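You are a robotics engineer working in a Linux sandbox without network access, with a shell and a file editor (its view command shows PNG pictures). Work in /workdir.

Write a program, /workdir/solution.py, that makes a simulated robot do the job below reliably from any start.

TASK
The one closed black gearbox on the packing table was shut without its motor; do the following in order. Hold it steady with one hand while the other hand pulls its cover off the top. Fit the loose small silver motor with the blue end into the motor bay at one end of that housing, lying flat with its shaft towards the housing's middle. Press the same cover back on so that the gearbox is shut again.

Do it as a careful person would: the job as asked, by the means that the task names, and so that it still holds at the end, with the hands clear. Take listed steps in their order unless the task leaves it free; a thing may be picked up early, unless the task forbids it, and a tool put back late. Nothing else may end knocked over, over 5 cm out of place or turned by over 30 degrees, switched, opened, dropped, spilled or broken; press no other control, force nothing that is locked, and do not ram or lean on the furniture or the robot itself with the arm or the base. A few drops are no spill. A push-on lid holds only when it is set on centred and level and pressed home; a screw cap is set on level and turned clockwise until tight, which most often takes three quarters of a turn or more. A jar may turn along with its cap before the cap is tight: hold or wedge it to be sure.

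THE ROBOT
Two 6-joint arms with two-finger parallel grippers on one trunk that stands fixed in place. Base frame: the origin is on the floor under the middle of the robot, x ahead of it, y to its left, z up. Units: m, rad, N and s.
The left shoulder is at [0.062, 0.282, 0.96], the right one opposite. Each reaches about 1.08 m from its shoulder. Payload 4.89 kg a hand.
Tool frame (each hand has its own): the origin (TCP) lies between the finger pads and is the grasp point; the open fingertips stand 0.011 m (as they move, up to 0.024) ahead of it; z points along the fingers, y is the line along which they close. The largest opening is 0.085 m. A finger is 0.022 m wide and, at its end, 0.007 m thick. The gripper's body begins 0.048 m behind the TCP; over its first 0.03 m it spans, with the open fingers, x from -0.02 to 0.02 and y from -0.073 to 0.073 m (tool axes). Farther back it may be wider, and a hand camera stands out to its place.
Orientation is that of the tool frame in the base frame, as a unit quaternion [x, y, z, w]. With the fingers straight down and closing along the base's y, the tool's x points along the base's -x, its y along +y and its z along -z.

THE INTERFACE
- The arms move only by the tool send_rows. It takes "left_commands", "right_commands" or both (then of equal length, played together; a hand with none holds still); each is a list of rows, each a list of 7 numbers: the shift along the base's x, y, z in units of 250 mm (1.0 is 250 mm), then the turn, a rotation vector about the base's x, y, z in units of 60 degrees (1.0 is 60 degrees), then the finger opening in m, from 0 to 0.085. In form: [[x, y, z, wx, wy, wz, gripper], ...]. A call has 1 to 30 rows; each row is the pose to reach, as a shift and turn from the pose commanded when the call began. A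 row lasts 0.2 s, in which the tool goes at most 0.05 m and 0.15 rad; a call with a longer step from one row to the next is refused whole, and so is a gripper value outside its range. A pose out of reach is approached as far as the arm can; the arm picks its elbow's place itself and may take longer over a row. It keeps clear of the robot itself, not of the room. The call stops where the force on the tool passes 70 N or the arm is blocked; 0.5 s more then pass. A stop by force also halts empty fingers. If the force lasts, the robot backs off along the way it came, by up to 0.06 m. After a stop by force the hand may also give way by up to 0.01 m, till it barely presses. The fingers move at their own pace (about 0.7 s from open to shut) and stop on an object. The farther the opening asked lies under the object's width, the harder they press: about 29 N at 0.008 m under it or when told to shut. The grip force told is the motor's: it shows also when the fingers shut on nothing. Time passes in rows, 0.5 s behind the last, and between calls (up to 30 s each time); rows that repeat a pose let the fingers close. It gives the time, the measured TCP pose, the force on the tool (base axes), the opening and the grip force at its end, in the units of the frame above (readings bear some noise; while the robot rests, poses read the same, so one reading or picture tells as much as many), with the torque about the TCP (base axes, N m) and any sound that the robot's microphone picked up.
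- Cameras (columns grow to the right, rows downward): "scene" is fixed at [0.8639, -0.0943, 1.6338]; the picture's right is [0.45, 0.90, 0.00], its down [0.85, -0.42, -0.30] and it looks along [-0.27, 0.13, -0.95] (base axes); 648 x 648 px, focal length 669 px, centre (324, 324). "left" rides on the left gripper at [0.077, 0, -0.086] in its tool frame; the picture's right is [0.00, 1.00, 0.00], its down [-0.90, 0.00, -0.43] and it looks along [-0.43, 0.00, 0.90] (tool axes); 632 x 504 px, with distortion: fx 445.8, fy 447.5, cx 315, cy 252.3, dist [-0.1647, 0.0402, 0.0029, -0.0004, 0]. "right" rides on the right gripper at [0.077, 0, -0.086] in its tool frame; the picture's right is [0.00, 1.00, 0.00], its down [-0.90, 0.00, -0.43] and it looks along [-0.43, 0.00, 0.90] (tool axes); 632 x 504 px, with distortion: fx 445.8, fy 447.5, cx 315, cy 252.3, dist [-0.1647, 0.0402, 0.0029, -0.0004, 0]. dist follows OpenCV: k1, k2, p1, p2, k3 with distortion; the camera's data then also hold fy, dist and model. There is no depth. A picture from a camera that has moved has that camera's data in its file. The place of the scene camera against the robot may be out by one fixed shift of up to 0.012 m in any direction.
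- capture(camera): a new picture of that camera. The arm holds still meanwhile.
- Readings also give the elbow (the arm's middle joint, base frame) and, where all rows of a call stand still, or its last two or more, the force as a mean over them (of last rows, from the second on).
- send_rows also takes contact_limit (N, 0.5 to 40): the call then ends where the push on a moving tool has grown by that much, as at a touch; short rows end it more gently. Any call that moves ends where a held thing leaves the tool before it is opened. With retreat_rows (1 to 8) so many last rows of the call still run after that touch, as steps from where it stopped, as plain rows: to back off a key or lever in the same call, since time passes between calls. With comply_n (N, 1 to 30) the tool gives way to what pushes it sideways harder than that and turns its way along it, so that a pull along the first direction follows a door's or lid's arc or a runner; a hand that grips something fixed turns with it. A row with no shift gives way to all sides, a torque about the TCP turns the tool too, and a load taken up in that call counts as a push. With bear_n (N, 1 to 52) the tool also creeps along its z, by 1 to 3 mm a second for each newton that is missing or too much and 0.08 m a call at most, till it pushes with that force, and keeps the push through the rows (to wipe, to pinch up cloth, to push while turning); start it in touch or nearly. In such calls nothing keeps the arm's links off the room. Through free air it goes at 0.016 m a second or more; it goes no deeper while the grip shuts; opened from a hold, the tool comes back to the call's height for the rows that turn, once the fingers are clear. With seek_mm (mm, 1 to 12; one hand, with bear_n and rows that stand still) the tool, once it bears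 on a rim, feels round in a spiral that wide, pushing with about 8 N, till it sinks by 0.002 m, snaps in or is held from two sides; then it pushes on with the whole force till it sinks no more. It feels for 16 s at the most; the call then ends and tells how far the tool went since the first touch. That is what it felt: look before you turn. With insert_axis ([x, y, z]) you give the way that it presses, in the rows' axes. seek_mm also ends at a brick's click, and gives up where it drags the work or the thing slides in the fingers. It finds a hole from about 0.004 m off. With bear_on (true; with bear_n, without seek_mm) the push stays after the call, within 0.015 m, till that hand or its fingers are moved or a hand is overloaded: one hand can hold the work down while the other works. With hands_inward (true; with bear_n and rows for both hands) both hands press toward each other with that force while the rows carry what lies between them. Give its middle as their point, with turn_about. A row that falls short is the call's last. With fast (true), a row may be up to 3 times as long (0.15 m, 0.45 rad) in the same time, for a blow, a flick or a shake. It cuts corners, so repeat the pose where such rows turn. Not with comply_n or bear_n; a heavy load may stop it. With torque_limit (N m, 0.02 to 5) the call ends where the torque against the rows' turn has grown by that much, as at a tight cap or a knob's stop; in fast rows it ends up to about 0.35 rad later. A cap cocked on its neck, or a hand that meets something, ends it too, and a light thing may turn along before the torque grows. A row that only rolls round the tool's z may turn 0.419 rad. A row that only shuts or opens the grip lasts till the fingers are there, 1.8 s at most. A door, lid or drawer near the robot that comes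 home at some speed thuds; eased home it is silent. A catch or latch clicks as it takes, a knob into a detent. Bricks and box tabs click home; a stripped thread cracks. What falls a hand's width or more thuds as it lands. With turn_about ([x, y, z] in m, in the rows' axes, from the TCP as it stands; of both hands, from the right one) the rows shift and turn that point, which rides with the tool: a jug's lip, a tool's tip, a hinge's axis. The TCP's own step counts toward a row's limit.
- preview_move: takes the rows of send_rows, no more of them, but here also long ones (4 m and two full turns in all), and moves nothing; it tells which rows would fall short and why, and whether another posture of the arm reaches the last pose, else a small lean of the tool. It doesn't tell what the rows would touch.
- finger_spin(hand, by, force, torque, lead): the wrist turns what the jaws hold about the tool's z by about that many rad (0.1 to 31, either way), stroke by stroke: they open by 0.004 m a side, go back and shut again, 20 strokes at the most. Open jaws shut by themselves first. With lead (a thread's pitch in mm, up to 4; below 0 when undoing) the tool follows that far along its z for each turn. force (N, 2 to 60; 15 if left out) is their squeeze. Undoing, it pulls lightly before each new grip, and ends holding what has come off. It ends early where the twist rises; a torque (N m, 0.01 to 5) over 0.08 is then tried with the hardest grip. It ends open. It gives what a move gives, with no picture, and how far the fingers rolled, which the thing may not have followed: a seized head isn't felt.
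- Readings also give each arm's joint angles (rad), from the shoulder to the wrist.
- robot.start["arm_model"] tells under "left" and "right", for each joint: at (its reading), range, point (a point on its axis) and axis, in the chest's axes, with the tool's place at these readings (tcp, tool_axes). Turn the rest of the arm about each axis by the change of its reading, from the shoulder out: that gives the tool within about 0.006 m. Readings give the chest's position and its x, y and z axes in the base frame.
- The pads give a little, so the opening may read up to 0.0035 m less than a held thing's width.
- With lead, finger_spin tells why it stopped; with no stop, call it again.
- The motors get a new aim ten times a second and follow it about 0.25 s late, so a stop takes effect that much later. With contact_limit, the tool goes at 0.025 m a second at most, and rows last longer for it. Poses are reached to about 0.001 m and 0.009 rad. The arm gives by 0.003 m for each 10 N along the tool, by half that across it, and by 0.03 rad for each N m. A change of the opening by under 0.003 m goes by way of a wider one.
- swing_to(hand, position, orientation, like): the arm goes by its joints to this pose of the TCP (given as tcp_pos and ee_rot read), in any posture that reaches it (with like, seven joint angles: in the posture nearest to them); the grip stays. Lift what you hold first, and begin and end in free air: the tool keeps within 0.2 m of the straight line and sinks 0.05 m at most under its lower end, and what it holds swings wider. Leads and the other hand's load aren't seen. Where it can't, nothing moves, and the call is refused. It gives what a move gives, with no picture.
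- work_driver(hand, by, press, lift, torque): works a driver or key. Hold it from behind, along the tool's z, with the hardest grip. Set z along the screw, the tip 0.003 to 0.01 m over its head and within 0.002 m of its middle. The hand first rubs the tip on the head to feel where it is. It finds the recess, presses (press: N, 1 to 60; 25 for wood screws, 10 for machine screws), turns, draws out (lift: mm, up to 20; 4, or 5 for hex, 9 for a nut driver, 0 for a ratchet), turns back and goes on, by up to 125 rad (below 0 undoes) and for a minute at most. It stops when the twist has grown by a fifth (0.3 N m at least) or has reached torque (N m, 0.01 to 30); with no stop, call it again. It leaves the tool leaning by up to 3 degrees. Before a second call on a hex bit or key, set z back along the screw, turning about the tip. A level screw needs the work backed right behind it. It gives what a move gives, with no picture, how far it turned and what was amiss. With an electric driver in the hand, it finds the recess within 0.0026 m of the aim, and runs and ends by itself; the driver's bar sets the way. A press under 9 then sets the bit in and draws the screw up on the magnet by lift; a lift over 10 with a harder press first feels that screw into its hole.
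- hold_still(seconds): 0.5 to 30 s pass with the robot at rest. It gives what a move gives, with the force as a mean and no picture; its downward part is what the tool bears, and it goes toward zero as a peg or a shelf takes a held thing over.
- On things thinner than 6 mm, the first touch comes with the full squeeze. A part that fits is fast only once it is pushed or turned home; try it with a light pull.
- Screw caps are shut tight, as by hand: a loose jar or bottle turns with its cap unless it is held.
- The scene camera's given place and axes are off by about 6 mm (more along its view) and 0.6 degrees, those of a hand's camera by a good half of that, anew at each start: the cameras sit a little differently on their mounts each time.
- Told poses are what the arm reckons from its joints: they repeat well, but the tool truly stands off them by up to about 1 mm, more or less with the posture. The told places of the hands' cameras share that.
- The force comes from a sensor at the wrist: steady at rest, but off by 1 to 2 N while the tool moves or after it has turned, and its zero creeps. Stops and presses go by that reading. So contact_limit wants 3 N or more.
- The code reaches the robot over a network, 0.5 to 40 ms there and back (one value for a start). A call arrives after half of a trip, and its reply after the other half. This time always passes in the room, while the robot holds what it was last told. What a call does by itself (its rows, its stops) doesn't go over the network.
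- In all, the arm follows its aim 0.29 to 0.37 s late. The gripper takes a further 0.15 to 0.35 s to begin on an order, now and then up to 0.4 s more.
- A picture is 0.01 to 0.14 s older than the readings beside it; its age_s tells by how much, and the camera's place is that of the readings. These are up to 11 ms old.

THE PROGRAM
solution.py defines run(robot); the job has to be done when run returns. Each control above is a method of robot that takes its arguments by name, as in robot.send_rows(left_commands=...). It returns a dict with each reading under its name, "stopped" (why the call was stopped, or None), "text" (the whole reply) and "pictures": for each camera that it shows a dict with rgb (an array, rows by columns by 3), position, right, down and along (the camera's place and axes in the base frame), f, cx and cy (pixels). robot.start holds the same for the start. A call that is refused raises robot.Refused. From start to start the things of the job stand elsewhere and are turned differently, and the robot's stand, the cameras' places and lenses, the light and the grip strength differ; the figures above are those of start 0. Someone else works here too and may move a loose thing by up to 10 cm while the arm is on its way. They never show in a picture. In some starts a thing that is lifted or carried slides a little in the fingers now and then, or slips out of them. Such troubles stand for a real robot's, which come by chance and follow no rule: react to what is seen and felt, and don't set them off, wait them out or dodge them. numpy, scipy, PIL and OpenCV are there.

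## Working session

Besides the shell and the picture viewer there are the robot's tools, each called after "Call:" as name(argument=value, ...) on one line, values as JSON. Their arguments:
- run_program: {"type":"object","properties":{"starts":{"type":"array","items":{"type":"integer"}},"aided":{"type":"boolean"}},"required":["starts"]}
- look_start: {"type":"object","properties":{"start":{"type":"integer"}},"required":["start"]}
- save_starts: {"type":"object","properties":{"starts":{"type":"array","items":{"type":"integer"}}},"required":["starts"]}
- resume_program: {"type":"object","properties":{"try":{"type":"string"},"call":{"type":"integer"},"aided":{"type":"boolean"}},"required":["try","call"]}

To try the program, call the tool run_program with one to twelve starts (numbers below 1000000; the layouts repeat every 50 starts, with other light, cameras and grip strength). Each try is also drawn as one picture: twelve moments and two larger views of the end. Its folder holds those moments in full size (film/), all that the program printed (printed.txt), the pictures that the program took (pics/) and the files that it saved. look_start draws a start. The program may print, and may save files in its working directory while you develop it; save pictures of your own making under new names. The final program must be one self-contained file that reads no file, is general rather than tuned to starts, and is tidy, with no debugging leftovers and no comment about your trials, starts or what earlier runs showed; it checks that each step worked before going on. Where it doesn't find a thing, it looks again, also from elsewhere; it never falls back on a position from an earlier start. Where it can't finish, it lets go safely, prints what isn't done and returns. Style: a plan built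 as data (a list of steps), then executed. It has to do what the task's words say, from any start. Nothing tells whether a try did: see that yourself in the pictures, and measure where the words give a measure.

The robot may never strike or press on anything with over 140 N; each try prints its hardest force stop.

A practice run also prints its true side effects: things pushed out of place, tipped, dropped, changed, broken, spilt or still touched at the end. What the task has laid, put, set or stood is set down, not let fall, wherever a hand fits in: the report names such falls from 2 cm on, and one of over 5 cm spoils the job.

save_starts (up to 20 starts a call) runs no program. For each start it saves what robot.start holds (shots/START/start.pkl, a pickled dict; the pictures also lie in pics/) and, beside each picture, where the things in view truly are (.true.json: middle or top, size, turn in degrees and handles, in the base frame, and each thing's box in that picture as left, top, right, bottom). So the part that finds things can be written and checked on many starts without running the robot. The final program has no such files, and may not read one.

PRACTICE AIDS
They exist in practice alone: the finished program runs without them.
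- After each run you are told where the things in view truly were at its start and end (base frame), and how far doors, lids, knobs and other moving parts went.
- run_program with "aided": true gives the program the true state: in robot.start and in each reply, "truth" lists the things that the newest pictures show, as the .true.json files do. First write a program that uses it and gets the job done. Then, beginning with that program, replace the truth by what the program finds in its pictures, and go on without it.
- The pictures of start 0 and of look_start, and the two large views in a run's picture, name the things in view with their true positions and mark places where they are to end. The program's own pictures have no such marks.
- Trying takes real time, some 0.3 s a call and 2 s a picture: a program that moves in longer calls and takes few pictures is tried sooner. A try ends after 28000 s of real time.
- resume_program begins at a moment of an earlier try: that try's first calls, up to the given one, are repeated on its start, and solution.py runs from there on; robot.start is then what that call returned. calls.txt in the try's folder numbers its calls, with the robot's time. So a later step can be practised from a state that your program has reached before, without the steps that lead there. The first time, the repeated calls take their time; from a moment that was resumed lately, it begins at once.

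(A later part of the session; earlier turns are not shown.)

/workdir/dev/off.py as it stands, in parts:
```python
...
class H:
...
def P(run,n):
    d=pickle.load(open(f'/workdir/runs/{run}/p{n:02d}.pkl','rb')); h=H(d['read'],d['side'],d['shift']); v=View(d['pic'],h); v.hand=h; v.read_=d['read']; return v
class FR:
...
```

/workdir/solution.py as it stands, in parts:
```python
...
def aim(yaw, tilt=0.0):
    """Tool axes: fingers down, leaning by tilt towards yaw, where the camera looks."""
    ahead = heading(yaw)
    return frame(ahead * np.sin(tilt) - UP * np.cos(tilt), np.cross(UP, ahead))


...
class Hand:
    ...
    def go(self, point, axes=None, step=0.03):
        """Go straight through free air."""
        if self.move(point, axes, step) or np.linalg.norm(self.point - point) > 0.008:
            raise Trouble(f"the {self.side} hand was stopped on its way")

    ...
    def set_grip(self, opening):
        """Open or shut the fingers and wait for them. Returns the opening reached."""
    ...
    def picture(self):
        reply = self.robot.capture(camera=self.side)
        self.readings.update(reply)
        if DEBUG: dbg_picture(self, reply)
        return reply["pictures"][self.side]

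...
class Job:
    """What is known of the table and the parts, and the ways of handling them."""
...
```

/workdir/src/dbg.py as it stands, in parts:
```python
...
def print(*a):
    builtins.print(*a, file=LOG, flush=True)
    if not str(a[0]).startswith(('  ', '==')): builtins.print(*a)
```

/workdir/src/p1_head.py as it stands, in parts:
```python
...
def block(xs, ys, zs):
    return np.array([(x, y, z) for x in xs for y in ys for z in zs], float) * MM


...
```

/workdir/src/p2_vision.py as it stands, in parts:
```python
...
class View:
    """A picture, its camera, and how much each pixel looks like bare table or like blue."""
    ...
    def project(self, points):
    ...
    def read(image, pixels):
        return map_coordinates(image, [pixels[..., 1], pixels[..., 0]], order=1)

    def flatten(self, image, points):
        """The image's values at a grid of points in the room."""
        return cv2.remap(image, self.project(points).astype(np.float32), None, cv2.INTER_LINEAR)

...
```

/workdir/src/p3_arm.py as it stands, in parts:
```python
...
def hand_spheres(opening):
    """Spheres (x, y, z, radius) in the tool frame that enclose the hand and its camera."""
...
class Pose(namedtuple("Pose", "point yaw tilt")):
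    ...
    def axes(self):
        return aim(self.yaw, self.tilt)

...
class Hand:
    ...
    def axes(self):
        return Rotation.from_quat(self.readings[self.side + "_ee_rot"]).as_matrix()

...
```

```bash
cd /workdir && cat src/p4_job.py | tail -n +331
```

```text
    hand.set_grip(0.0)
    hand.go(spot + UP * (tip_reach(0) + 0.012))
    touched = hand.feel(-UP * 0.028)
    height = hand.point[2] - tip_reach(0)
    hand.go(spot + UP * 0.08)
    if DEBUG: print('   height', height)
    if not touched or abs(height - spot[2]) > 0.007:
        raise Trouble("the table was not felt where it was seen")
    table.set_height(height)

    depth = np.clip(0.56 - table.corner.point @ heading(table.corner.yaw), 0.14, 0.21)
    edge = table.corner.shifted(depth)
    hand.set_grip(0.085)
    job.travel(Pose(edge.at(0, -0.03, 0.08), yaw, 0))
    view = hand.look()
    (offset, twist), match, _ = view.fit(
        view.wood, [block((-70, 70), (0, 60), (0,))],
        lambda points, values: Place(edge.at(0, values[0]), edge.yaw + values[1]).carry(points),
        [0, 0], [0.02, 0.05], [40, 20, 8, 3, 3], lambda points: points[:, 1] < 0.1 * MM)
    if DEBUG: print('   edge', offset, np.degrees(edge.yaw + twist), match, edge.at(0, offset) @ heading(np.pi * .75))
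    if match < 0.5:
        raise Trouble("the table's left edge is not seen clearly")
    edge = Place(edge.at(0, offset), edge.yaw + twist)
    table.corner = edge.shifted(-depth)
    job.site = Place(edge.at(0, -OVERHANG_START), edge.yaw + np.pi / 2)


def survey(job):
    """Map the table, and find the gearbox and the motor on it."""
    views = list(islice(job.overviews(), 3))
    for view, _ in views:
        job.table.add(view)
    for part in (GEARBOX, MOTOR):
        sightings = (job.spot(view, part, middle, 0.3) for view, middle in views)
        job.places[part] = next(filter(None, sightings), None) or job.search(part)
        if DEBUG: dbg_place(job, part, job.places[part])


def clear_site(job):
    """Move the motor if it lies where the gearbox or its cover has to go."""
    along, across, _ = job.site.local((job.places.get(MOTOR) or job.look_for(MOTOR)).point)
    if along > -0.15 and -0.08 < across < 0.14:
        job.stage_motor()


def ready_vise(job):
    """Turn the left arm so that its hand lies level beside the table's edge."""
    point, axes = job.vise_pose(job.site, back=0.05, up=0.1)
    entry, entry_axes = point + heading(job.table.corner.yaw) * 0.08, turn(UP * 0.5) @ axes
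    angles = joint_angles("left", entry, entry_axes, flip=-1)
    if angles is None:
        raise Trouble("the left hand cannot reach the table's edge")
    job.left.swing(entry, entry_axes, angles)
    job.left.set_grip(0.045)
    job.left.go(point, axes)
    job.left.go(point - UP * 0.1)


def bring_gearbox(job):
    job.relocate(GEARBOX, GEARBOX_GRIPS, [job.site], 0.007)


def hold_housing(job):
    """Shut the left hand on the housing's narrow end, under the seam."""
    place = job.measure(GEARBOX)
    job.left.go(*job.vise_pose(place, back=0.045))
    point, axes = job.vise_pose(place)
    blocked = job.left.move(point, axes, step=0.005, contact_limit=6)
    if not blocked:
        job.left.settle(point, axes)
    if blocked or abs(job.left.set_grip(0.0) - 0.02) > 2.5 * MM:
        job.unclamp()
        raise Trouble("the left hand did not get hold of the housing")
    job.clamped = True


def pull_cover(job):
    """Pull the cover straight up off the held housing, and lay it down beside it."""
    job.right.set_grip(PULLING_GRIP.opening)
    place = job.measure(GEARBOX)
    job.grasp(COVER, PULLING_GRIP, place, 0.02)
    resting = job.left.force[2]
    job.right.shift(UP * 0.02, step=0.002, rest=2, contact_limit=35)
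    if DEBUG: print('   pull', job.left.force, job.right.force, job.left.opening, job.right.opening)
    if job.left.force[2] - resting > 4 or job.right.opening < 0.015:
        job.right.move(PULLING_GRIP.pose(place).point, step=0.004)
        job.release(PULLING_GRIP.opening)
        raise Trouble("the cover did not come off")
    job.places[HOUSING] = job.places.pop(GEARBOX)
    job.carry(place.shifted(-0.048, 0.065), HOUSING.height + 0.012)
    job.set_down()
    job.look_for(COVER)


def motor_height(job, housing):
    """How high the motor's top lies over the table, felt with the shut fingertips."""
    hand = job.right
    hand.set_grip(0.0)
    job.travel(Pose(housing.at(SEAT[0], 0, tip_reach(0) + 0.035), housing.yaw, 0))
    hand.shift(-UP * 0.011, step=0.005, contact_limit=5) or hand.feel(-UP * 0.012)
    height = housing.local(hand.point)[2] - tip_reach(0)
    hand.go(hand.told[0] + UP * 0.025)
    if DEBUG: print('   motor top', height)
    return height


def fit_motor(job):
    """Lower the motor into the bay, slide it up to the bay's front wall, and let it sink in."""
    hand = job.right
    housing = job.measure(HOUSING)
    entry = housing.shifted(SEAT[0] - 3.5 * MM)
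    while job.approach(MOTOR, [FITTING_GRIP], [entry.shifted(up=0.015)]) is None:
        job.stage_motor()
    job.grasp(MOTOR, FITTING_GRIP, job.places[MOTOR], 0.0195)
    job.carry(entry)
    above = FITTING_GRIP.pose(entry).moved(UP * (HOUSING.height + 3 * MM))
    hand.settle(above.point, above.axes)
    hand.feel(-UP * 0.012)
    tips = housing.local(hand.point)[2] - tip_reach(0)
    if DEBUG: print('   rim', tips, housing.local(hand.point), hand.opening)
    hand.shift(UP * 0.9 * MM, rest=2)
    ahead = heading(housing.yaw)
    resting = job.left.force @ ahead
    for _ in range(14):
        hand.shift(ahead * 0.8 * MM, rest=2)
        if DEBUG: print('   slide', (housing.local(hand.point) * 1000).round(1), round(job.left.force @ ahead - resting, 1))
        if job.left.force @ ahead - resting > 1.4:
            break
    job.release(0.03)
    motor_height(job, housing)


def close_cover(job):
    """Set the cover on the housing, press it home, and try it with a light pull."""
    hand = job.right
    housing = job.measure(HOUSING)
    if job.approach(COVER, [COVER_GRIP], [housing.shifted(up=0.025)]) is None:
        raise Trouble("the cover cannot be gripped where it lies")
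    cover = job.measure(COVER)
    job.grasp(COVER, COVER_GRIP, cover, 0.026)
    seat = COVER_GRIP.pose(housing.shifted(cover.local(hand.point)[0], up=HOUSING.height))
    job.carry(housing, HOUSING.height + 0.012)
    for offset in (0.0, 1.2, -1.2, 2.4, -2.4):
        point = seat.point + heading(housing.yaw) * offset * MM
        hand.settle(point + UP * 0.006, seat.axes)
        resting = job.left.force[2]
        hand.move(point - UP * 0.007, step=0.002, rest=2, contact_limit=25)
        if DEBUG: print('   press', offset, ((hand.point - seat.point) * 1000).round(1), hand.force)
        hand.move(point + UP * 0.0035, step=0.003, rest=2)
        if DEBUG: print('   tug', job.left.force[2] - resting, hand.force)
        if job.left.force[2] - resting > 2.2:
            hand.move(point)
            job.places[GEARBOX] = job.places.pop(HOUSING)
            job.release(COVER_GRIP.opening)
            return
    raise Trouble("the cover did not snap on")


def return_gearbox(job):
    if job.clamped:
        job.unclamp()
    job.relocate(GEARBOX, GEARBOX_GRIPS, [job.home], 0.01)


def withdraw(job):
    """Take both hands up and away from the work."""
    job.left.go(job.left.told[0] + UP * 0.1)
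    job.travel(job.right.pose.backed(0.08))


Step = namedtuple("Step", "name action again_from", defaults=[None])

PLAN = [
    Step("find the table", find_table),
    Step("gauge the table", gauge_table),
    Step("find the gearbox and the motor", survey),
    Step("ready the holding hand", ready_vise),
    Step("clear the work site", clear_site),
    Step("bring the gearbox to the holding hand", bring_gearbox, again_from=clear_site),
    Step("hold the housing", hold_housing, again_from=clear_site),
    Step("pull the cover off", pull_cover),
    Step("fit the motor", fit_motor),
    Step("press the cover back on", close_cover),
    Step("put the gearbox back", return_gearbox),
    Step("withdraw the hands", withdraw),
]


def run(robot):
    job = Job(robot)
    actions = [step.action for step in PLAN]
    failures = [0] * len(PLAN)
    index = 0
    while index < len(PLAN):
        step = PLAN[index]
        if DEBUG: print('==', step.name, job.right.readings['time'])
        try:
            step.action(job)
            index += 1
        except Trouble as trouble:
            print(f"Could not {step.name}: {trouble}.")
            failures[index] += 1
            job.recover()
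            if failures[index] >= 2:
                print("Not done:", ", ".join(step.name for step in PLAN[index:]))
                return
            index = actions.index(step.again_from or step.action)
    print("The motor is fitted and the gearbox is shut.")
```

```bash
cd /workdir && ls runs | tail -20; cat runs/019_start11/log.txt | tail -40; ls runs/019_start11 runs/019_start11/film; cat dev/off.py
```

```text
015_start21
015_start28
015_start30
015_start32
015_start59
015_start74
015_start8
015_start83
015_start86
016_start1
017_start1
018_start1
019_start0
019_start11
019_start15
019_start21
019_start28
019_start29
019_start30
019_start8
   picture 3 27.9
   edge 0.002165026121619781 45.173297608062306 1.0 -0.19947465657414254
== find the gearbox and the motor 27.9
   picture 4 33.0
   picture 5 35.8
   picture 6 38.4
   cand gearbox [ 0.6936 -0.0557  0.761 ] 44.9 like 0.76 0.85 match 0.74 share 1.00 True
   place gearbox [ 0.6936 -0.0557  0.761 ] 44.9 err [1.4 0.5] -0.1 tilt 0 z 0.765
   cand motor [0.7955 0.0598 0.761 ] 231.4 like 1.20 1.22 match 0.93 share 1.00 True
   place motor [0.7955 0.0598 0.761 ] 231.4 err [-1.5  1.1] 0.4 tilt 0 z 0.768
== ready the holding hand 38.4
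== clear the work site 49.6
== bring the gearbox to the holding hand 49.6
   picture 7 55.4
   cand gearbox [ 0.6937 -0.0563  0.761 ] 45.0 like 0.92 0.91 match 0.96 share 1.00 True
   place gearbox [ 0.6937 -0.0563  0.761 ] 45.0 err [ 0.9 -0. ] 0.0 tilt 0 z 0.765
   grasp gearbox [ 0.     0.    -0.01   0.003  0.012  0.05 ] 0.0259 err [ 0.0003 -0.0002  0.0001]
   >> 74.0 right stopped in row 6 (right hand): CONTACT's line [0.5573 0.2325 0.7881] 0.0259
   picture 8 77.4
   cand gearbox [0.5494 0.2403 0.761 ] 135.0 like 0.50 0.50 match 0.93 share 0.59 True
   place gearbox [0.5494 0.2403 0.761 ] 135.0 err [2.1 0.2] 0.0 tilt 0 z 0.765
== hold the housing 77.4
   picture 9 79.3
   measure gearbox 1.0
   place gearbox [0.5502 0.2398 0.761 ] 135.1 err [1.1 0. ] 0.1 tilt 0 z 0.765
== pull the cover off 86.9
   picture 10 89.7
   measure gearbox 1.0
   place gearbox [0.5502 0.2396 0.761 ] 134.8 err [1.  0.1] -0.2 tilt 0 z 0.766
   grasp cover [0.    0.    0.038 0.012 0.017 0.045] 0.0199 err [ 0.      0.0003 -0.0003]
   >> 101.1 right heard: pop [0.5238 0.2673 0.8172] 0.0199
   pull [ 0.2 -0.4  0. ] [-0.2  0.1 -0.3] 0.0199 0.0199
   picture 11 111.0
   cand cover [0.5366 0.1609 0.761 ] 134.6 like 0.80 0.78 match 0.99 share 0.82 True
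   place cover [0.5366 0.1609 0.761 ] 134.6 err [ 2.3 -0.3] -0.4 tilt 0 z 0.765
== fit the motor 111.0
   picture 12 113.0
   measure housing 1.0
   place housing [0.5501 0.2398 0.761 ] 134.9 err [1.2 0.1] -0.1 tilt 0 z 0.766
Could not fit the motor: the right hand was stopped on its way.
runs/019_start11:
calls.txt
film
film.png
log.txt
p01.pkl
p02.pkl
p03.pkl
p04.pkl
p05.pkl
p06.pkl
p07.pkl
p08.pkl
p09.pkl
p10.pkl
p11.pkl
p12.pkl
pics
printed.txt
solution.py

runs/019_start11/film:
00_0s.png
01_14s.png
02_26s.png
03_33s.png
04_44s.png
05_55s.png
06_69s.png
07_83s.png
08_95s.png
09_101s.png
10_115s.png
11_122s.png
import pickle,json,time,sys,glob,re
import numpy as np
np.set_printoptions(precision=4,suppress=True,linewidth=200)
DEBUG=False
exec(''.join(open(f).read() for f in sorted(glob.glob('/workdir/src/p[1-4]_*.py'))))
u=unit(np.array([1.,1,0])); vv=unit(np.array([-1.,1,0]))
class H:
    def __init__(s,read,h,shift):
        s.point=np.array(read[h+'_tcp_pos']); s.axes=Rotation.from_quat(read[h+'_ee_rot']).as_matrix(); s.opening=read[h+'_gripper_width']; s.camera_shift=shift
def P(run,n):
    d=pickle.load(open(f'/workdir/runs/{run}/p{n:02d}.pkl','rb')); h=H(d['read'],d['side'],d['shift']); v=View(d['pic'],h); v.hand=h; v.read_=d['read']; return v
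class FR:
    def __init__(s,n=0): s.start=pickle.load(open(f'/workdir/shots/{n}/start.pkl','rb'))
def draw(v,pieces,sc=2,box=None,gam=0.6):
    im=(255*(v.rgb[:,:,::-1]/255.)**gam).astype(np.uint8)
    im=cv2.resize(im,None,fx=sc,fy=sc,interpolation=cv2.INTER_CUBIC)
    Q,N=v.outline(pieces); px=v.project(Q)
    for p in px: cv2.circle(im,tuple(int(round(x)) for x in (p+0.5)*sc-0.5),0,(0,255,0),-1)
    if box: c=(px.min(0)+px.max(0))/2*sc; return cv2.getRectSubPix(im,box,(float(int(c[0])),float(int(c[1]))))
    return im
```

```bash
cd /workdir && for s in 8 21 28; do echo "#### $s"; grep -v '^   cand\|picture\|slide' runs/019_start$s/log.txt | cut -c1-170; done
```

```text
#### 8
== find the table 0.0
== gauge the table 8.0
   camera [-0.9588 -3.8612  1.4473] 0.8709677419354839
   >> 23.2 right stopped in row 16 (right hand): CONTACT's lin [0.6901 0.135  0.7836] 0.0
   height 0.7599
   edge 0.00033742970806631135 45.08284503316376 1.0 -0.2507938691698467
== find the gearbox and the motor 28.5
   place gearbox [ 0.985  -0.2053  0.7599] 45.1 err [0.5 1.9] 0.1 tilt 0 z 0.765
   place motor [ 0.8856 -0.1493  0.7599] 262.7 err [-2.4 -0.7] 3.7 tilt 0 z 0.768
== ready the holding hand 38.5
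== clear the work site 51.9
== bring the gearbox to the holding hand 51.9
   place gearbox [ 0.9853 -0.2059  0.7599] 45.2 err [0.3 1.3] 0.2 tilt 0 z 0.765
   grasp gearbox [ 0.     0.279 -0.01   0.003  0.012  0.05 ] 0.0258 err [-0.0004  0.0001 -0.0001]
   >> 76.9 right stopped in row 6 (right hand): CONTACT's line [0.6226 0.2176 0.7887] 0.0258
   place gearbox [0.6125 0.2277 0.7599] 135.4 err [-0.5 -0.1] 0.4 tilt 0 z 0.765
== hold the housing 80.2
   measure gearbox 1.0
   place gearbox [0.6125 0.2277 0.7599] 135.3 err [-0.6 -0.1] 0.3 tilt 0 z 0.765
== pull the cover off 90.2
   measure gearbox 1.0
   place gearbox [0.6129 0.228  0.7599] 135.0 err [0.1 0.1] 0.0 tilt 0 z 0.766
   grasp cover [0.    0.    0.038 0.012 0.017 0.045] 0.0201 err [ 0.0003 -0.0001  0.0001]
   >> 108.1 right heard: pop [0.5863 0.2554 0.8162] 0.0201
   pull [ 0.4 -0.1  0.3] [ 0.2  0.2 -0.4] 0.0201 0.0201
   place cover [0.5995 0.1496 0.7599] 136.7 err [ 0.8 -0.1] -0.3 tilt 0 z 0.765
== fit the motor 117.9
   measure housing 0.99
   place housing [0.6127 0.2277 0.7599] 135.5 err [ 0.7 -0.3] 0.5 tilt 0 z 0.766
   place motor [ 0.8874 -0.1512  0.7599] 258.7 err [-0.8  1.5] -0.3 tilt 0 z 0.768
   grasp motor [0.    0.    0.002 0.006 0.008 0.04 ] 0.0198 err [-0.0004  0.      0.0005]
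   >> 157.2 right stopped in row 13 (right hand): CONTACT's lin [0.6433 0.1975 0.795 ] 0.0198
   rim 0.011400000000000021 [-0.043   0.0001  0.0351] 0.0198
   >> 172.9 right stopped in row 12 (right hand): CONTACT's lin [0.6429 0.1987 0.8009] 0.0
   motor top 0.017299999999999927
== press the cover back on 174.0
   measure housing 1.0
   place housing [0.6128 0.2277 0.7599] 135.7 err [ 0.6 -0.4] -0.3 tilt 0 z 0.766
   place cover [0.5993 0.1499 0.7599] 136.7 err [ 1.1 -0.2] -0.3 tilt 0 z 0.765
   measure cover 1.0
   place cover [0.6002 0.1493 0.7599] 136.7 err [ 0.1 -0.4] -0.3 tilt 0 z 0.765
   grasp cover [0.    0.    0.    0.002 0.006 0.047] 0.0258 err [-0.0001 -0.0002  0.0004]
   >> 201.6 right heard: snap [0.6131 0.2275 0.7963] 0.0258
   press 0.0 [ 0.2 -0.1  0.2] [-2.9 -2.9 13.9]
   tug 6.5 [-0.7  0.  -6. ]
== put the gearbox back 208.1
   place gearbox [0.612  0.2284 0.7599] 135.8 err [ 1.7 -0.3] -0.2 tilt 0 z 0.765
   grasp gearbox [ 0.     0.14  -0.01   0.003  0.012  0.05 ] 0.0258 err [-0.0001  0.0001  0.0002]
   >> 234.1 right stopped in row 6 (right hand): CONTACT's line [ 0.9768 -0.2145  0.7879] 0.0258
   place gearbox [ 0.9845 -0.2046  0.7599] 45.3 err [2.  1.4] 0.3 tilt 0 z 0.765
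== withdraw the hands 237.4
The motor is fitted and the gearbox is shut.
#### 21
== find the table 0.0
== gauge the table 7.7
   camera [ 0.3028 -1.9886 -0.227 ] 0.860655737704918
   >> 22.6 right stopped in row 15 (right hand): CONTACT's lin [0.5821 0.096  0.7835] 0.0
   height 0.7598
   edge 0.0013427979141437578 45.130681292329996 1.0 -0.20192975378054837
== find the gearbox and the motor 27.8
   place gearbox [ 0.8034 -0.1684  0.7598] 45.6 err [-1.4 -2. ] 0.6 tilt 0 z 0.765
   place motor [ 0.6363 -0.1057  0.7598] 261.0 err [3.8 1.2] 1.0 tilt 0 z 0.768
== ready the holding hand 37.8
== clear the work site 49.2
== bring the gearbox to the holding hand 49.2
   place gearbox [ 0.8038 -0.1673  0.7598] 45.0 err [-0.4 -1.4] -0.0 tilt 0 z 0.765
   grasp gearbox [ 0.     0.    -0.01   0.003  0.012  0.05 ] 0.026 err [ 0.0004 -0.0002  0.0003]
   >> 71.8 right stopped in row 6 (right hand): CONTACT's line [0.559  0.2316 0.7867] 0.026
   place gearbox [0.5524 0.2385 0.7598] 134.9 err [0.8 0.1] -0.1 tilt 0 z 0.765
== hold the housing 75.2
   measure gearbox 1.0
   place gearbox [0.5528 0.238  0.7598] 135.0 err [0.1 0.2] -0.0 tilt 0 z 0.765
== pull the cover off 87.4
   measure gearbox 1.0
   place gearbox [0.5526 0.2377 0.7598] 135.2 err [0.1 0.5] 0.2 tilt 0 z 0.766
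   grasp cover [0.    0.    0.038 0.012 0.017 0.045] 0.02 err [ 0.     -0.0002 -0.0001]
   >> 100.8 right heard: pop [0.5261 0.2642 0.8159] 0.02
   pull [ 0.   1.1 -0.2] [-0.3  0.1 -0.3] 0.02 0.02
   place cover [0.5399 0.1583 0.7598] 135.2 err [ 0.3 -0.2] 0.2 tilt 0 z 0.765
== fit the motor 110.1
   measure housing 1.0
   place housing [0.5525 0.237  0.7598] 134.9 err [-0.4 -0.4] -0.1 tilt 0 z 0.766
   place motor [ 0.6345 -0.1026  0.7598] 259.9 err [ 1.1 -1.1] -0.1 tilt 0 z 0.768
   grasp motor [0.    0.    0.002 0.006 0.008 0.04 ] 0.0196 err [ 0.0003 -0.0002 -0.0001]
   >> 150.1 right stopped in row 13 (right hand): CONTACT's lin [0.5834 0.2074 0.7949] 0.0192
   rim 0.011400000000000021 [-0.0428 -0.0009  0.0351] 0.0192
   >> 171.6 right stopped in row 11 (right hand): CONTACT's lin [0.5822 0.2071 0.8009] 0.0
   motor top 0.017399999999999916
== press the cover back on 172.6
   measure housing 1.0
   place housing [0.5524 0.2373 0.7598] 134.7 err [-0.7  0.2] -0.3 tilt 0 z 0.766
   place cover [0.5396 0.1591 0.7598] 135.2 err [ 1.1 -0.5] 0.2 tilt 0 z 0.765
   measure cover 1.0
   place cover [0.5402 0.1582 0.7598] 135.2 err [-0.  -0.3] 0.2 tilt 0 z 0.765
   grasp cover [0.    0.    0.    0.002 0.006 0.047] 0.026 err [ 0.0009 -0.0002  0.0001]
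   press 0.0 [0.2 0.5 2.6] [-3.8 -1.4 17.3]
   tug -0.09999999999999998 [-0.4  0.1 -0.9]
   >> 206.8 right heard: snap [0.5528 0.2378 0.7957] 0.026
   press 1.2 [-0.1  1.  -0.3] [-1.9 -4.9 13.8]
   tug 3.4 [-0.3 -1.6 -4.6]
== put the gearbox back 212.8
   place gearbox [0.5519 0.2377 0.7598] 134.7 err [ 0.5 -0.4] -0.3 tilt 0 z 0.765
   grasp gearbox [ 0.     0.    -0.01   0.003  0.012  0.05 ] 0.026 err [0.0003 0.0002 0.0001]
   >> 237.8 right stopped in row 6 (right hand): CONTACT's line [ 0.797  -0.1744  0.7866] 0.026
   place gearbox [ 0.8051 -0.1686  0.7598] 44.8 err [-0.4 -1.9] -0.2 tilt 0 z 0.765
== withdraw the hands 241.2
The motor is fitted and the gearbox is shut.
#### 28
== find the table 0.0
== gauge the table 7.9
   camera [ 1.6668 -0.8164  2.6143] 0.8629032258064516
   >> 22.8 right stopped in row 16 (right hand): CONTACT's lin [0.687  0.135  0.7838] 0.0
   height 0.7601
   edge 0.00021556932060930027 45.129478372427975 1.0 -0.2501002312194283
== find the gearbox and the motor 27.9
   place gearbox [ 0.9206 -0.1431  0.7601] 45.2 err [-0.4 -2.6] 0.2 tilt 0 z 0.765
   place motor [ 1.067  -0.0945  0.7601] 340.8 err [3.2 0.1] 2.8 tilt 0 z 0.768
== ready the holding hand 46.6
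== clear the work site 59.1
== bring the gearbox to the holding hand 59.1
   place gearbox [ 0.9202 -0.1422  0.7601] 45.0 err [ 0.  -1.7] 0.0 tilt 0 z 0.765
   grasp gearbox [ 0.     0.    -0.01   0.003  0.012  0.05 ] 0.0259 err [-0.     -0.0001  0.0001]
   >> 82.9 right stopped in row 6 (right hand): CONTACT's line [0.6152 0.2192 0.7868] 0.0259
   place gearbox [0.6072 0.2278 0.7601] 135.0 err [ 1.2 -0. ] 0.0 tilt 0 z 0.765
== hold the housing 86.4
   measure gearbox 1.0
   place gearbox [0.6077 0.2275 0.7601] 135.1 err [ 0.6 -0.1] 0.1 tilt 0 z 0.765
== pull the cover off 95.0
   measure gearbox 1.0
   place gearbox [0.6077 0.2274 0.7601] 134.8 err [ 0.5 -0. ] -0.2 tilt 0 z 0.766
   grasp cover [0.    0.    0.038 0.012 0.017 0.045] 0.0202 err [ 0.     -0.0003  0.0001]
   >> 108.5 right heard: pop [0.5804 0.2541 0.8166] 0.0202
   pull [ 0.  -0.7  0. ] [-0.2 -0.2 -0.3] 0.0202 0.0202
   place cover [0.5947 0.1488 0.7601] 135.0 err [ 0.8 -0.3] -0.0 tilt 0 z 0.765
== fit the motor 118.0
   measure housing 1.0
   place housing [0.608  0.2277 0.7601] 135.1 err [ 0.5 -0.6] 0.1 tilt 0 z 0.766
   place motor [ 1.0652 -0.0952  0.7601] 336.9 err [ 1.8 -1.2] -1.1 tilt 0 z 0.768
   grasp motor [0.524 0.698 0.001 0.002 0.008 0.046] 0.0194 err [0.0005 0.0005 0.0009]
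   >> 150.1 right stopped in row 5 (right hand): CONTACT's line [0.7333 0.0738 0.7883] 0.0194
   place motor [0.7246 0.0832 0.7601] 138.1 err [ 2.6 -0.5] 2.1 tilt 0 z 0.768
   place motor [0.7262 0.0821 0.7601] 137.5 err [ 0.7 -0.9] 1.5 tilt 0 z 0.768
   grasp motor [0.    0.    0.002 0.006 0.008 0.04 ] 0.0194 err [-0.0007 -0.0002 -0.0005]
   >> 178.7 right stopped in row 13 (right hand): CONTACT's lin [0.6386 0.1971 0.795 ] 0.0191
   rim 0.011200000000000043 [-0.0433  0.0001  0.0349] 0.0191
   >> 195.4 right stopped in row 12 (right hand): CONTACT's lin [0.6377 0.1982 0.8012] 0.0
   motor top 0.017400000000000027
== press the cover back on 196.4
   measure housing 1.0
   place housing [0.6079 0.2278 0.7601] 135.4 err [ 0.7 -0.5] 0.4 tilt 0 z 0.766
   place cover [0.5942 0.1494 0.7601] 135.0 err [ 1.6 -0.5] -0.0 tilt 0 z 0.765
   measure cover 1.0
   place cover [0.5951 0.1484 0.7601] 134.9 err [ 0.2 -0.4] -0.1 tilt 0 z 0.765
   grasp cover [0.    0.    0.    0.002 0.006 0.047] 0.0259 err [0.0001 0.0004 0.    ]
   >> 218.3 right heard: snap [0.6078 0.2277 0.796 ] 0.0259
   press 0.0 [ 0.1 -0.3 -0.3] [-3.  -3.  12.8]
   tug 7.1 [ 0.4  0.4 -7.1]
== put the gearbox back 224.5
   place gearbox [0.6074 0.2281 0.7601] 135.6 err [ 1.3 -0.4] 0.6 tilt 0 z 0.765
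   grasp gearbox [ 0.     0.    -0.01   0.003  0.012  0.05 ] 0.0259 err [-0.0008  0.0001 -0.0003]
   >> 252.6 right stopped in row 6 (right hand): CONTACT's line [ 0.9133 -0.1488  0.7869] 0.0259
   place gearbox [ 0.9195 -0.1439  0.7601] 45.4 err [-0.3 -0.9] 0.4 tilt 0 z 0.765
== withdraw the hands 255.9
The motor is fitted and the gearbox is shut.
```

View /workdir/runs/019_start11/film/11_122s.png

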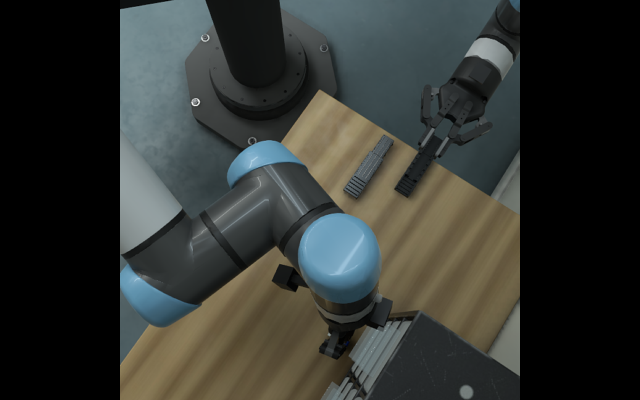

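```bash
cd /workdir && tail -8 runs/019_start11/calls.txt | cut -c1-400; python3 -c "
from PIL import Image
im=Image.open('runs/019_start11/film.png'); print(im.size)
im=Image.open('runs/019_start11/film/11_122s.png'); print(im.size)"
```

```text
64 111.0 s send_rows
65 111.0 s capture
66 113.0 s send_rows
67 113.0 s capture
68 114.9 s send_rows
69 118.4 s send_rows
70 120.4 s send_rows
71 121.5 s send_rows
(1280, 1000)
(640, 400)
```

```bash
cd /workdir && python3 -c "
import cv2,numpy as np
ims=[]
for f in ['runs/019_start11/film/11_122s.png','runs/019_start11/film/10_115s.png']:
    im=cv2.imread(f)[:,120:520]
    im=(255*(im/255.)**0.55).astype(np.uint8)
    ims.append(im)
a=cv2.resize(ims[0][230:400,120:330],None,fx=4,fy=4,interpolation=cv2.INTER_CUBIC)
b=cv2.resize(ims[0][0:170,240:400],None,fx=4,fy=4,interpolation=cv2.INTER_CUBIC)
cv2.imwrite('/tmp/a.png',np.hstack([a,b]))
"; ls runs/019_start11/pics | head -40
```

```text
000_left.json
000_left.png
000_right.json
000_right.png
000_scene.json
000_scene.png
004_left.json
004_left.png
011_right.json
011_right.png
020_right.json
020_right.png
024_right.json
024_right.png
026_right.json
026_right.png
029_right.json
029_right.png
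039_right.json
039_right.png
055_right.json
055_right.png
057_right.json
057_right.png
066_right.json
066_right.png
082_right.json
082_right.png
084_right.json
084_right.png
```

View /tmp/a.png

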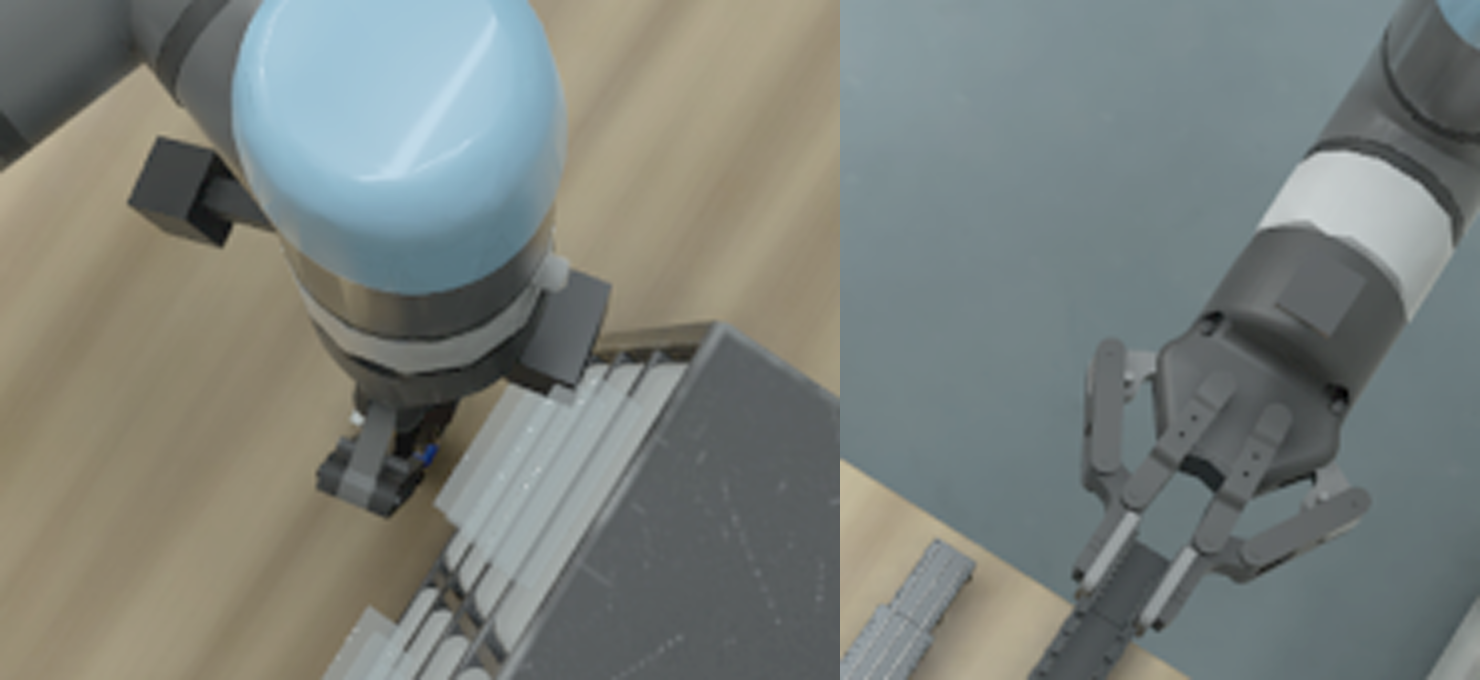

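```bash
cd /workdir && cat > /tmp/t.py <<'E'
exec(open('dev/off.py').read())
tiles=[]
for n in (0,3,7):
    r=FR(n).start
    v=View(r['pictures']['scene'])
    for side in ('right','left'):
        h=H(r,side,np.zeros(3))
        im=(255*(v.rgb[:,:,::-1]/255.)**0.55).astype(np.uint8)
        sc=4
        im=cv2.resize(im,None,fx=sc,fy=sc,interpolation=cv2.INTER_CUBIC)
        b=block((-70,-40),(-22,22),(-165,-125))
        px=(v.project(h.point+b@h.axes.T)+0.5)*sc
        for i in range(8):
            for j in range(i):
                if bin(i^j).count('1')==1: cv2.line(im,tuple(px[i].astype(int)),tuple(px[j].astype(int)),(0,255,0),1)
        c=(v.project(h.point+np.array([0,0,-0.12])@h.axes.T)+0.5)*sc
        print(n,side,h.point,c/sc)
        tiles.append(cv2.getRectSubPix(im,(640,640),(float(c[0]),float(c[1]))))
cv2.imwrite('/tmp/a.png',np.hstack(tiles[0::2]))
E
python3 /tmp/t.py
```

```text
0 right [ 0.6356 -0.2695  0.9891] [  3.4365 372.187 ]
0 left [0.6554 0.2947 1.0753] [648.878   57.8755]
3 right [ 0.6705 -0.3862  1.0043] [178.1962 942.743 ]
3 left [0.6036 0.214  1.0292] [290.4701 -25.2391]
7 right [ 0.5837 -0.2183  1.0444] [642.8817 162.3927]
7 left [0.7206 0.3349 0.9993] [  3.7468 338.0181]
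```

View /tmp/a.png

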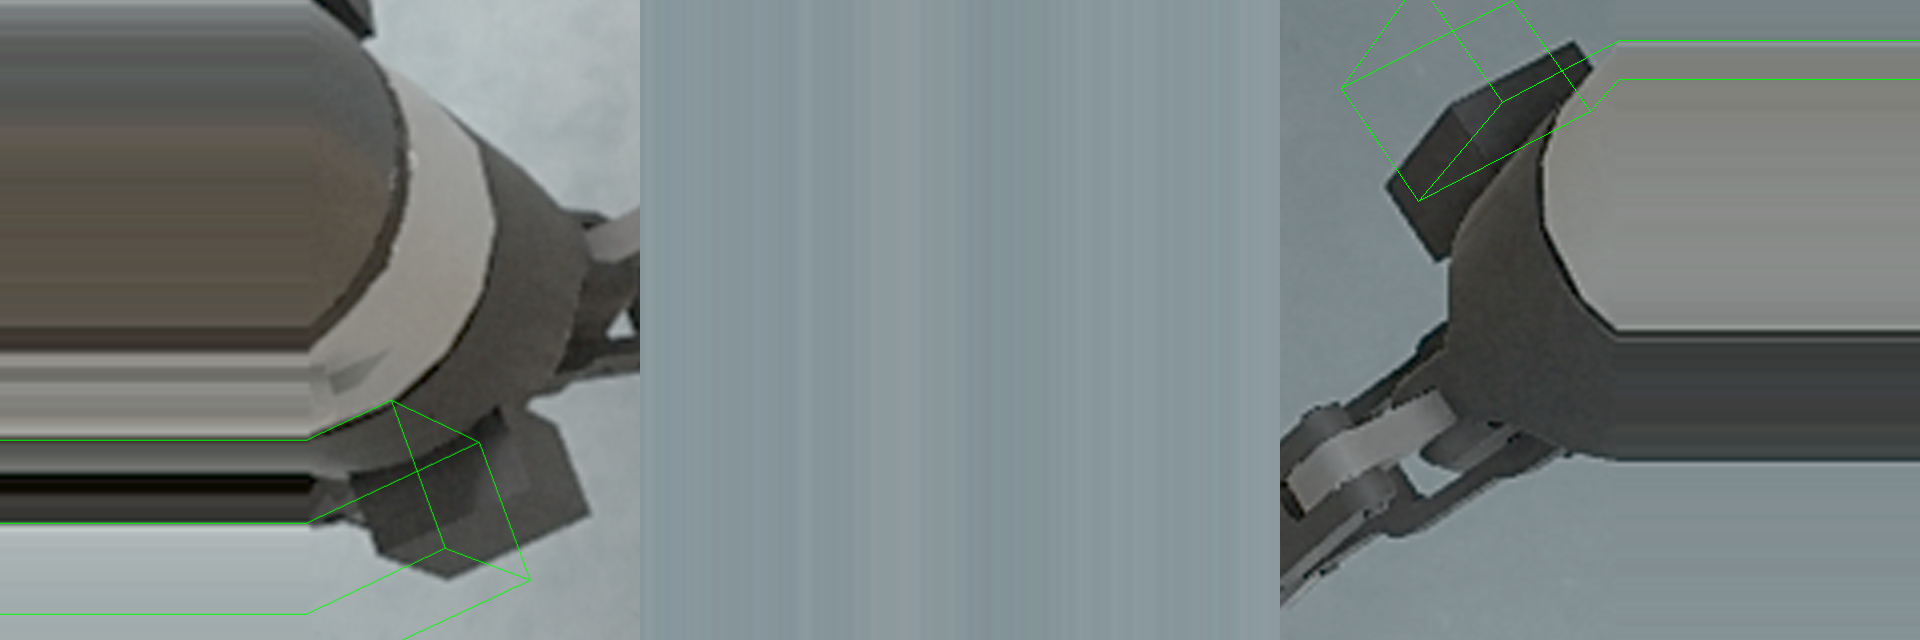

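```bash
cd /workdir && cat src/p[1-4]_*.py src/dbg.py > solution.py && cat >> solution.py <<'E'

def run(robot):
    job = Job(robot)
    job.right.go(np.array([0.55, -0.1, 1.05]), aim(0.0))
    job.left.go(np.array([0.55, 0.22, 1.15]), aim(-np.pi/2, 0.9))
    job.left.picture()
    job.right.set_grip(0.038)
    job.left.picture()
    job.right.go(np.array([0.55, -0.1, 1.05]), aim(-np.pi/2))
    job.left.picture()
E
```

```text
(no output)
```

Call:
run_program(starts=[1], aided=true)

```text
start 1: the program ran to its end; ended at 11 s after 7 calls; force stops 0; side effects: none; picture: runs/020_start1/film.png
truly, at the start (base frame, m): closed gearbox middle [0.75, -0.042, 0.765], turned 45.0 degrees; toy motor middle [0.634, -0.01, 0.768], turned 105.0 degrees; motor bay top [0.722, -0.07, 0.762], turned 45.0 degrees; top left spares cabinet drawer middle [0.896, 0.183, 1.008], slid to 0.0 (shut 0.0, open 0.125); second left spares cabinet drawer middle [0.896, 0.183, 0.935], slid to 0.0 (shut 0.0, open 0.125); third left spares cabinet drawer middle [0.896, 0.183, 0.862], slid to 0.0 (shut 0.0, open 0.125); bottom left spares cabinet drawer middle [0.896, 0.183, 0.789], slid to 0.0 (shut 0.0, open 0.125); gearbox cover middle [0.75, -0.042, 0.776], turned 45.0 degrees; third second spares cabinet drawer middle [0.965, 0.114, 0.862], slid to 0.0 (shut 0.0, open 0.125); bottom second spares cabinet drawer middle [0.965, 0.114, 0.789], slid to 0.0 (shut 0.0, open 0.125)
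truly, at the end (base frame, m): closed gearbox middle [0.75, -0.042, 0.765], turned 45.0 degrees; toy motor middle [0.634, -0.01, 0.768], turned 105.0 degrees; motor bay top [0.722, -0.07, 0.762], turned 45.0 degrees; gearbox cover middle [0.75, -0.042, 0.776], turned 45.0 degrees; top left spares cabinet drawer middle [0.896, 0.183, 1.008], slid to 0.0 (shut 0.0, open 0.125); second left spares cabinet drawer middle [0.896, 0.183, 0.935], slid to 0.0 (shut 0.0, open 0.125)
truly, parts that move: top left spares cabinet drawer slides from 0 (shut) to 125 (open) mm: 0 at the start, 0 to 0 on the way, 0 at the end; second left spares cabinet drawer slides from 0 (shut) to 125 (open) mm: 0 at the start, 0 to 0 on the way, 0 at the end; third left spares cabinet drawer slides from 0 (shut) to 125 (open) mm: 0 at the start, 0 to 0 on the way, 0 at the end; bottom left spares cabinet drawer slides from 0 (shut) to 125 (open) mm: 0 at the start, 0 to 0 on the way, 0 at the end; third second spares cabinet drawer slides from 0 (shut) to 125 (open) mm: 0 at the start, 0 to 0 on the way, 0 at the end; bottom second spares cabinet drawer slides from 0 (shut) to 125 (open) mm: 0 at the start, 0 to 0 on the way, 0 at the end
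```

```bash
cd /workdir && cat > /tmp/t.py <<'E'
exec(open('dev/off.py').read())
tiles=[]
for n in (2,3):
    v=P('020_start1',n); h=H(v.read_,'right',np.zeros(3))
    # flatten on the plane through the axis facing the camera
    zs=np.arange(-0.32,0.04,0.0005); xs=np.arange(-0.14,0.14,0.0005)
    X,Z=np.meshgrid(xs,zs)
    k=0 if n==2 else 1
    L=np.zeros(X.shape+(3,)); L[...,k]=X; L[...,2]=Z
    im=v.flatten(v.rgb[:,:,::-1].copy(),h.point+L@h.axes.T)
    im=(255*(im/255.)**0.55).astype(np.uint8)
    for s in hand_spheres(h.opening):
        cv2.circle(im,(int((s[k]+0.14)/0.0005),int((s[2]+0.32)/0.0005)),int(s[3]/0.0005),(0,255,0),1)
    for x in np.arange(-0.14,0.141,0.02):
        cv2.line(im,(int((x+0.14)/0.0005),0),(int((x+0.14)/0.0005),10),(0,0,255),1); cv2.putText(im,'%d'%round(x*1000),(int((x+0.14)/0.0005)-10,22),0,0.35,(0,0,255))
    for z in np.arange(-0.30,0.04,0.02):
        cv2.line(im,(0,int((z+0.32)/0.0005)),(10,int((z+0.32)/0.0005)),(0,0,255),1); cv2.putText(im,'%d'%round(z*1000),(12,int((z+0.32)/0.0005)+4),0,0.35,(0,0,255))
    tiles.append(im); print((v.position-h.point)@h.axes)
cv2.imwrite('/tmp/a.png',np.hstack(tiles))
E
python3 /tmp/t.py
```

```text
[ 0.0001  0.435  -0.094 ]
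[ 0.4349  0.0009 -0.0938]
```

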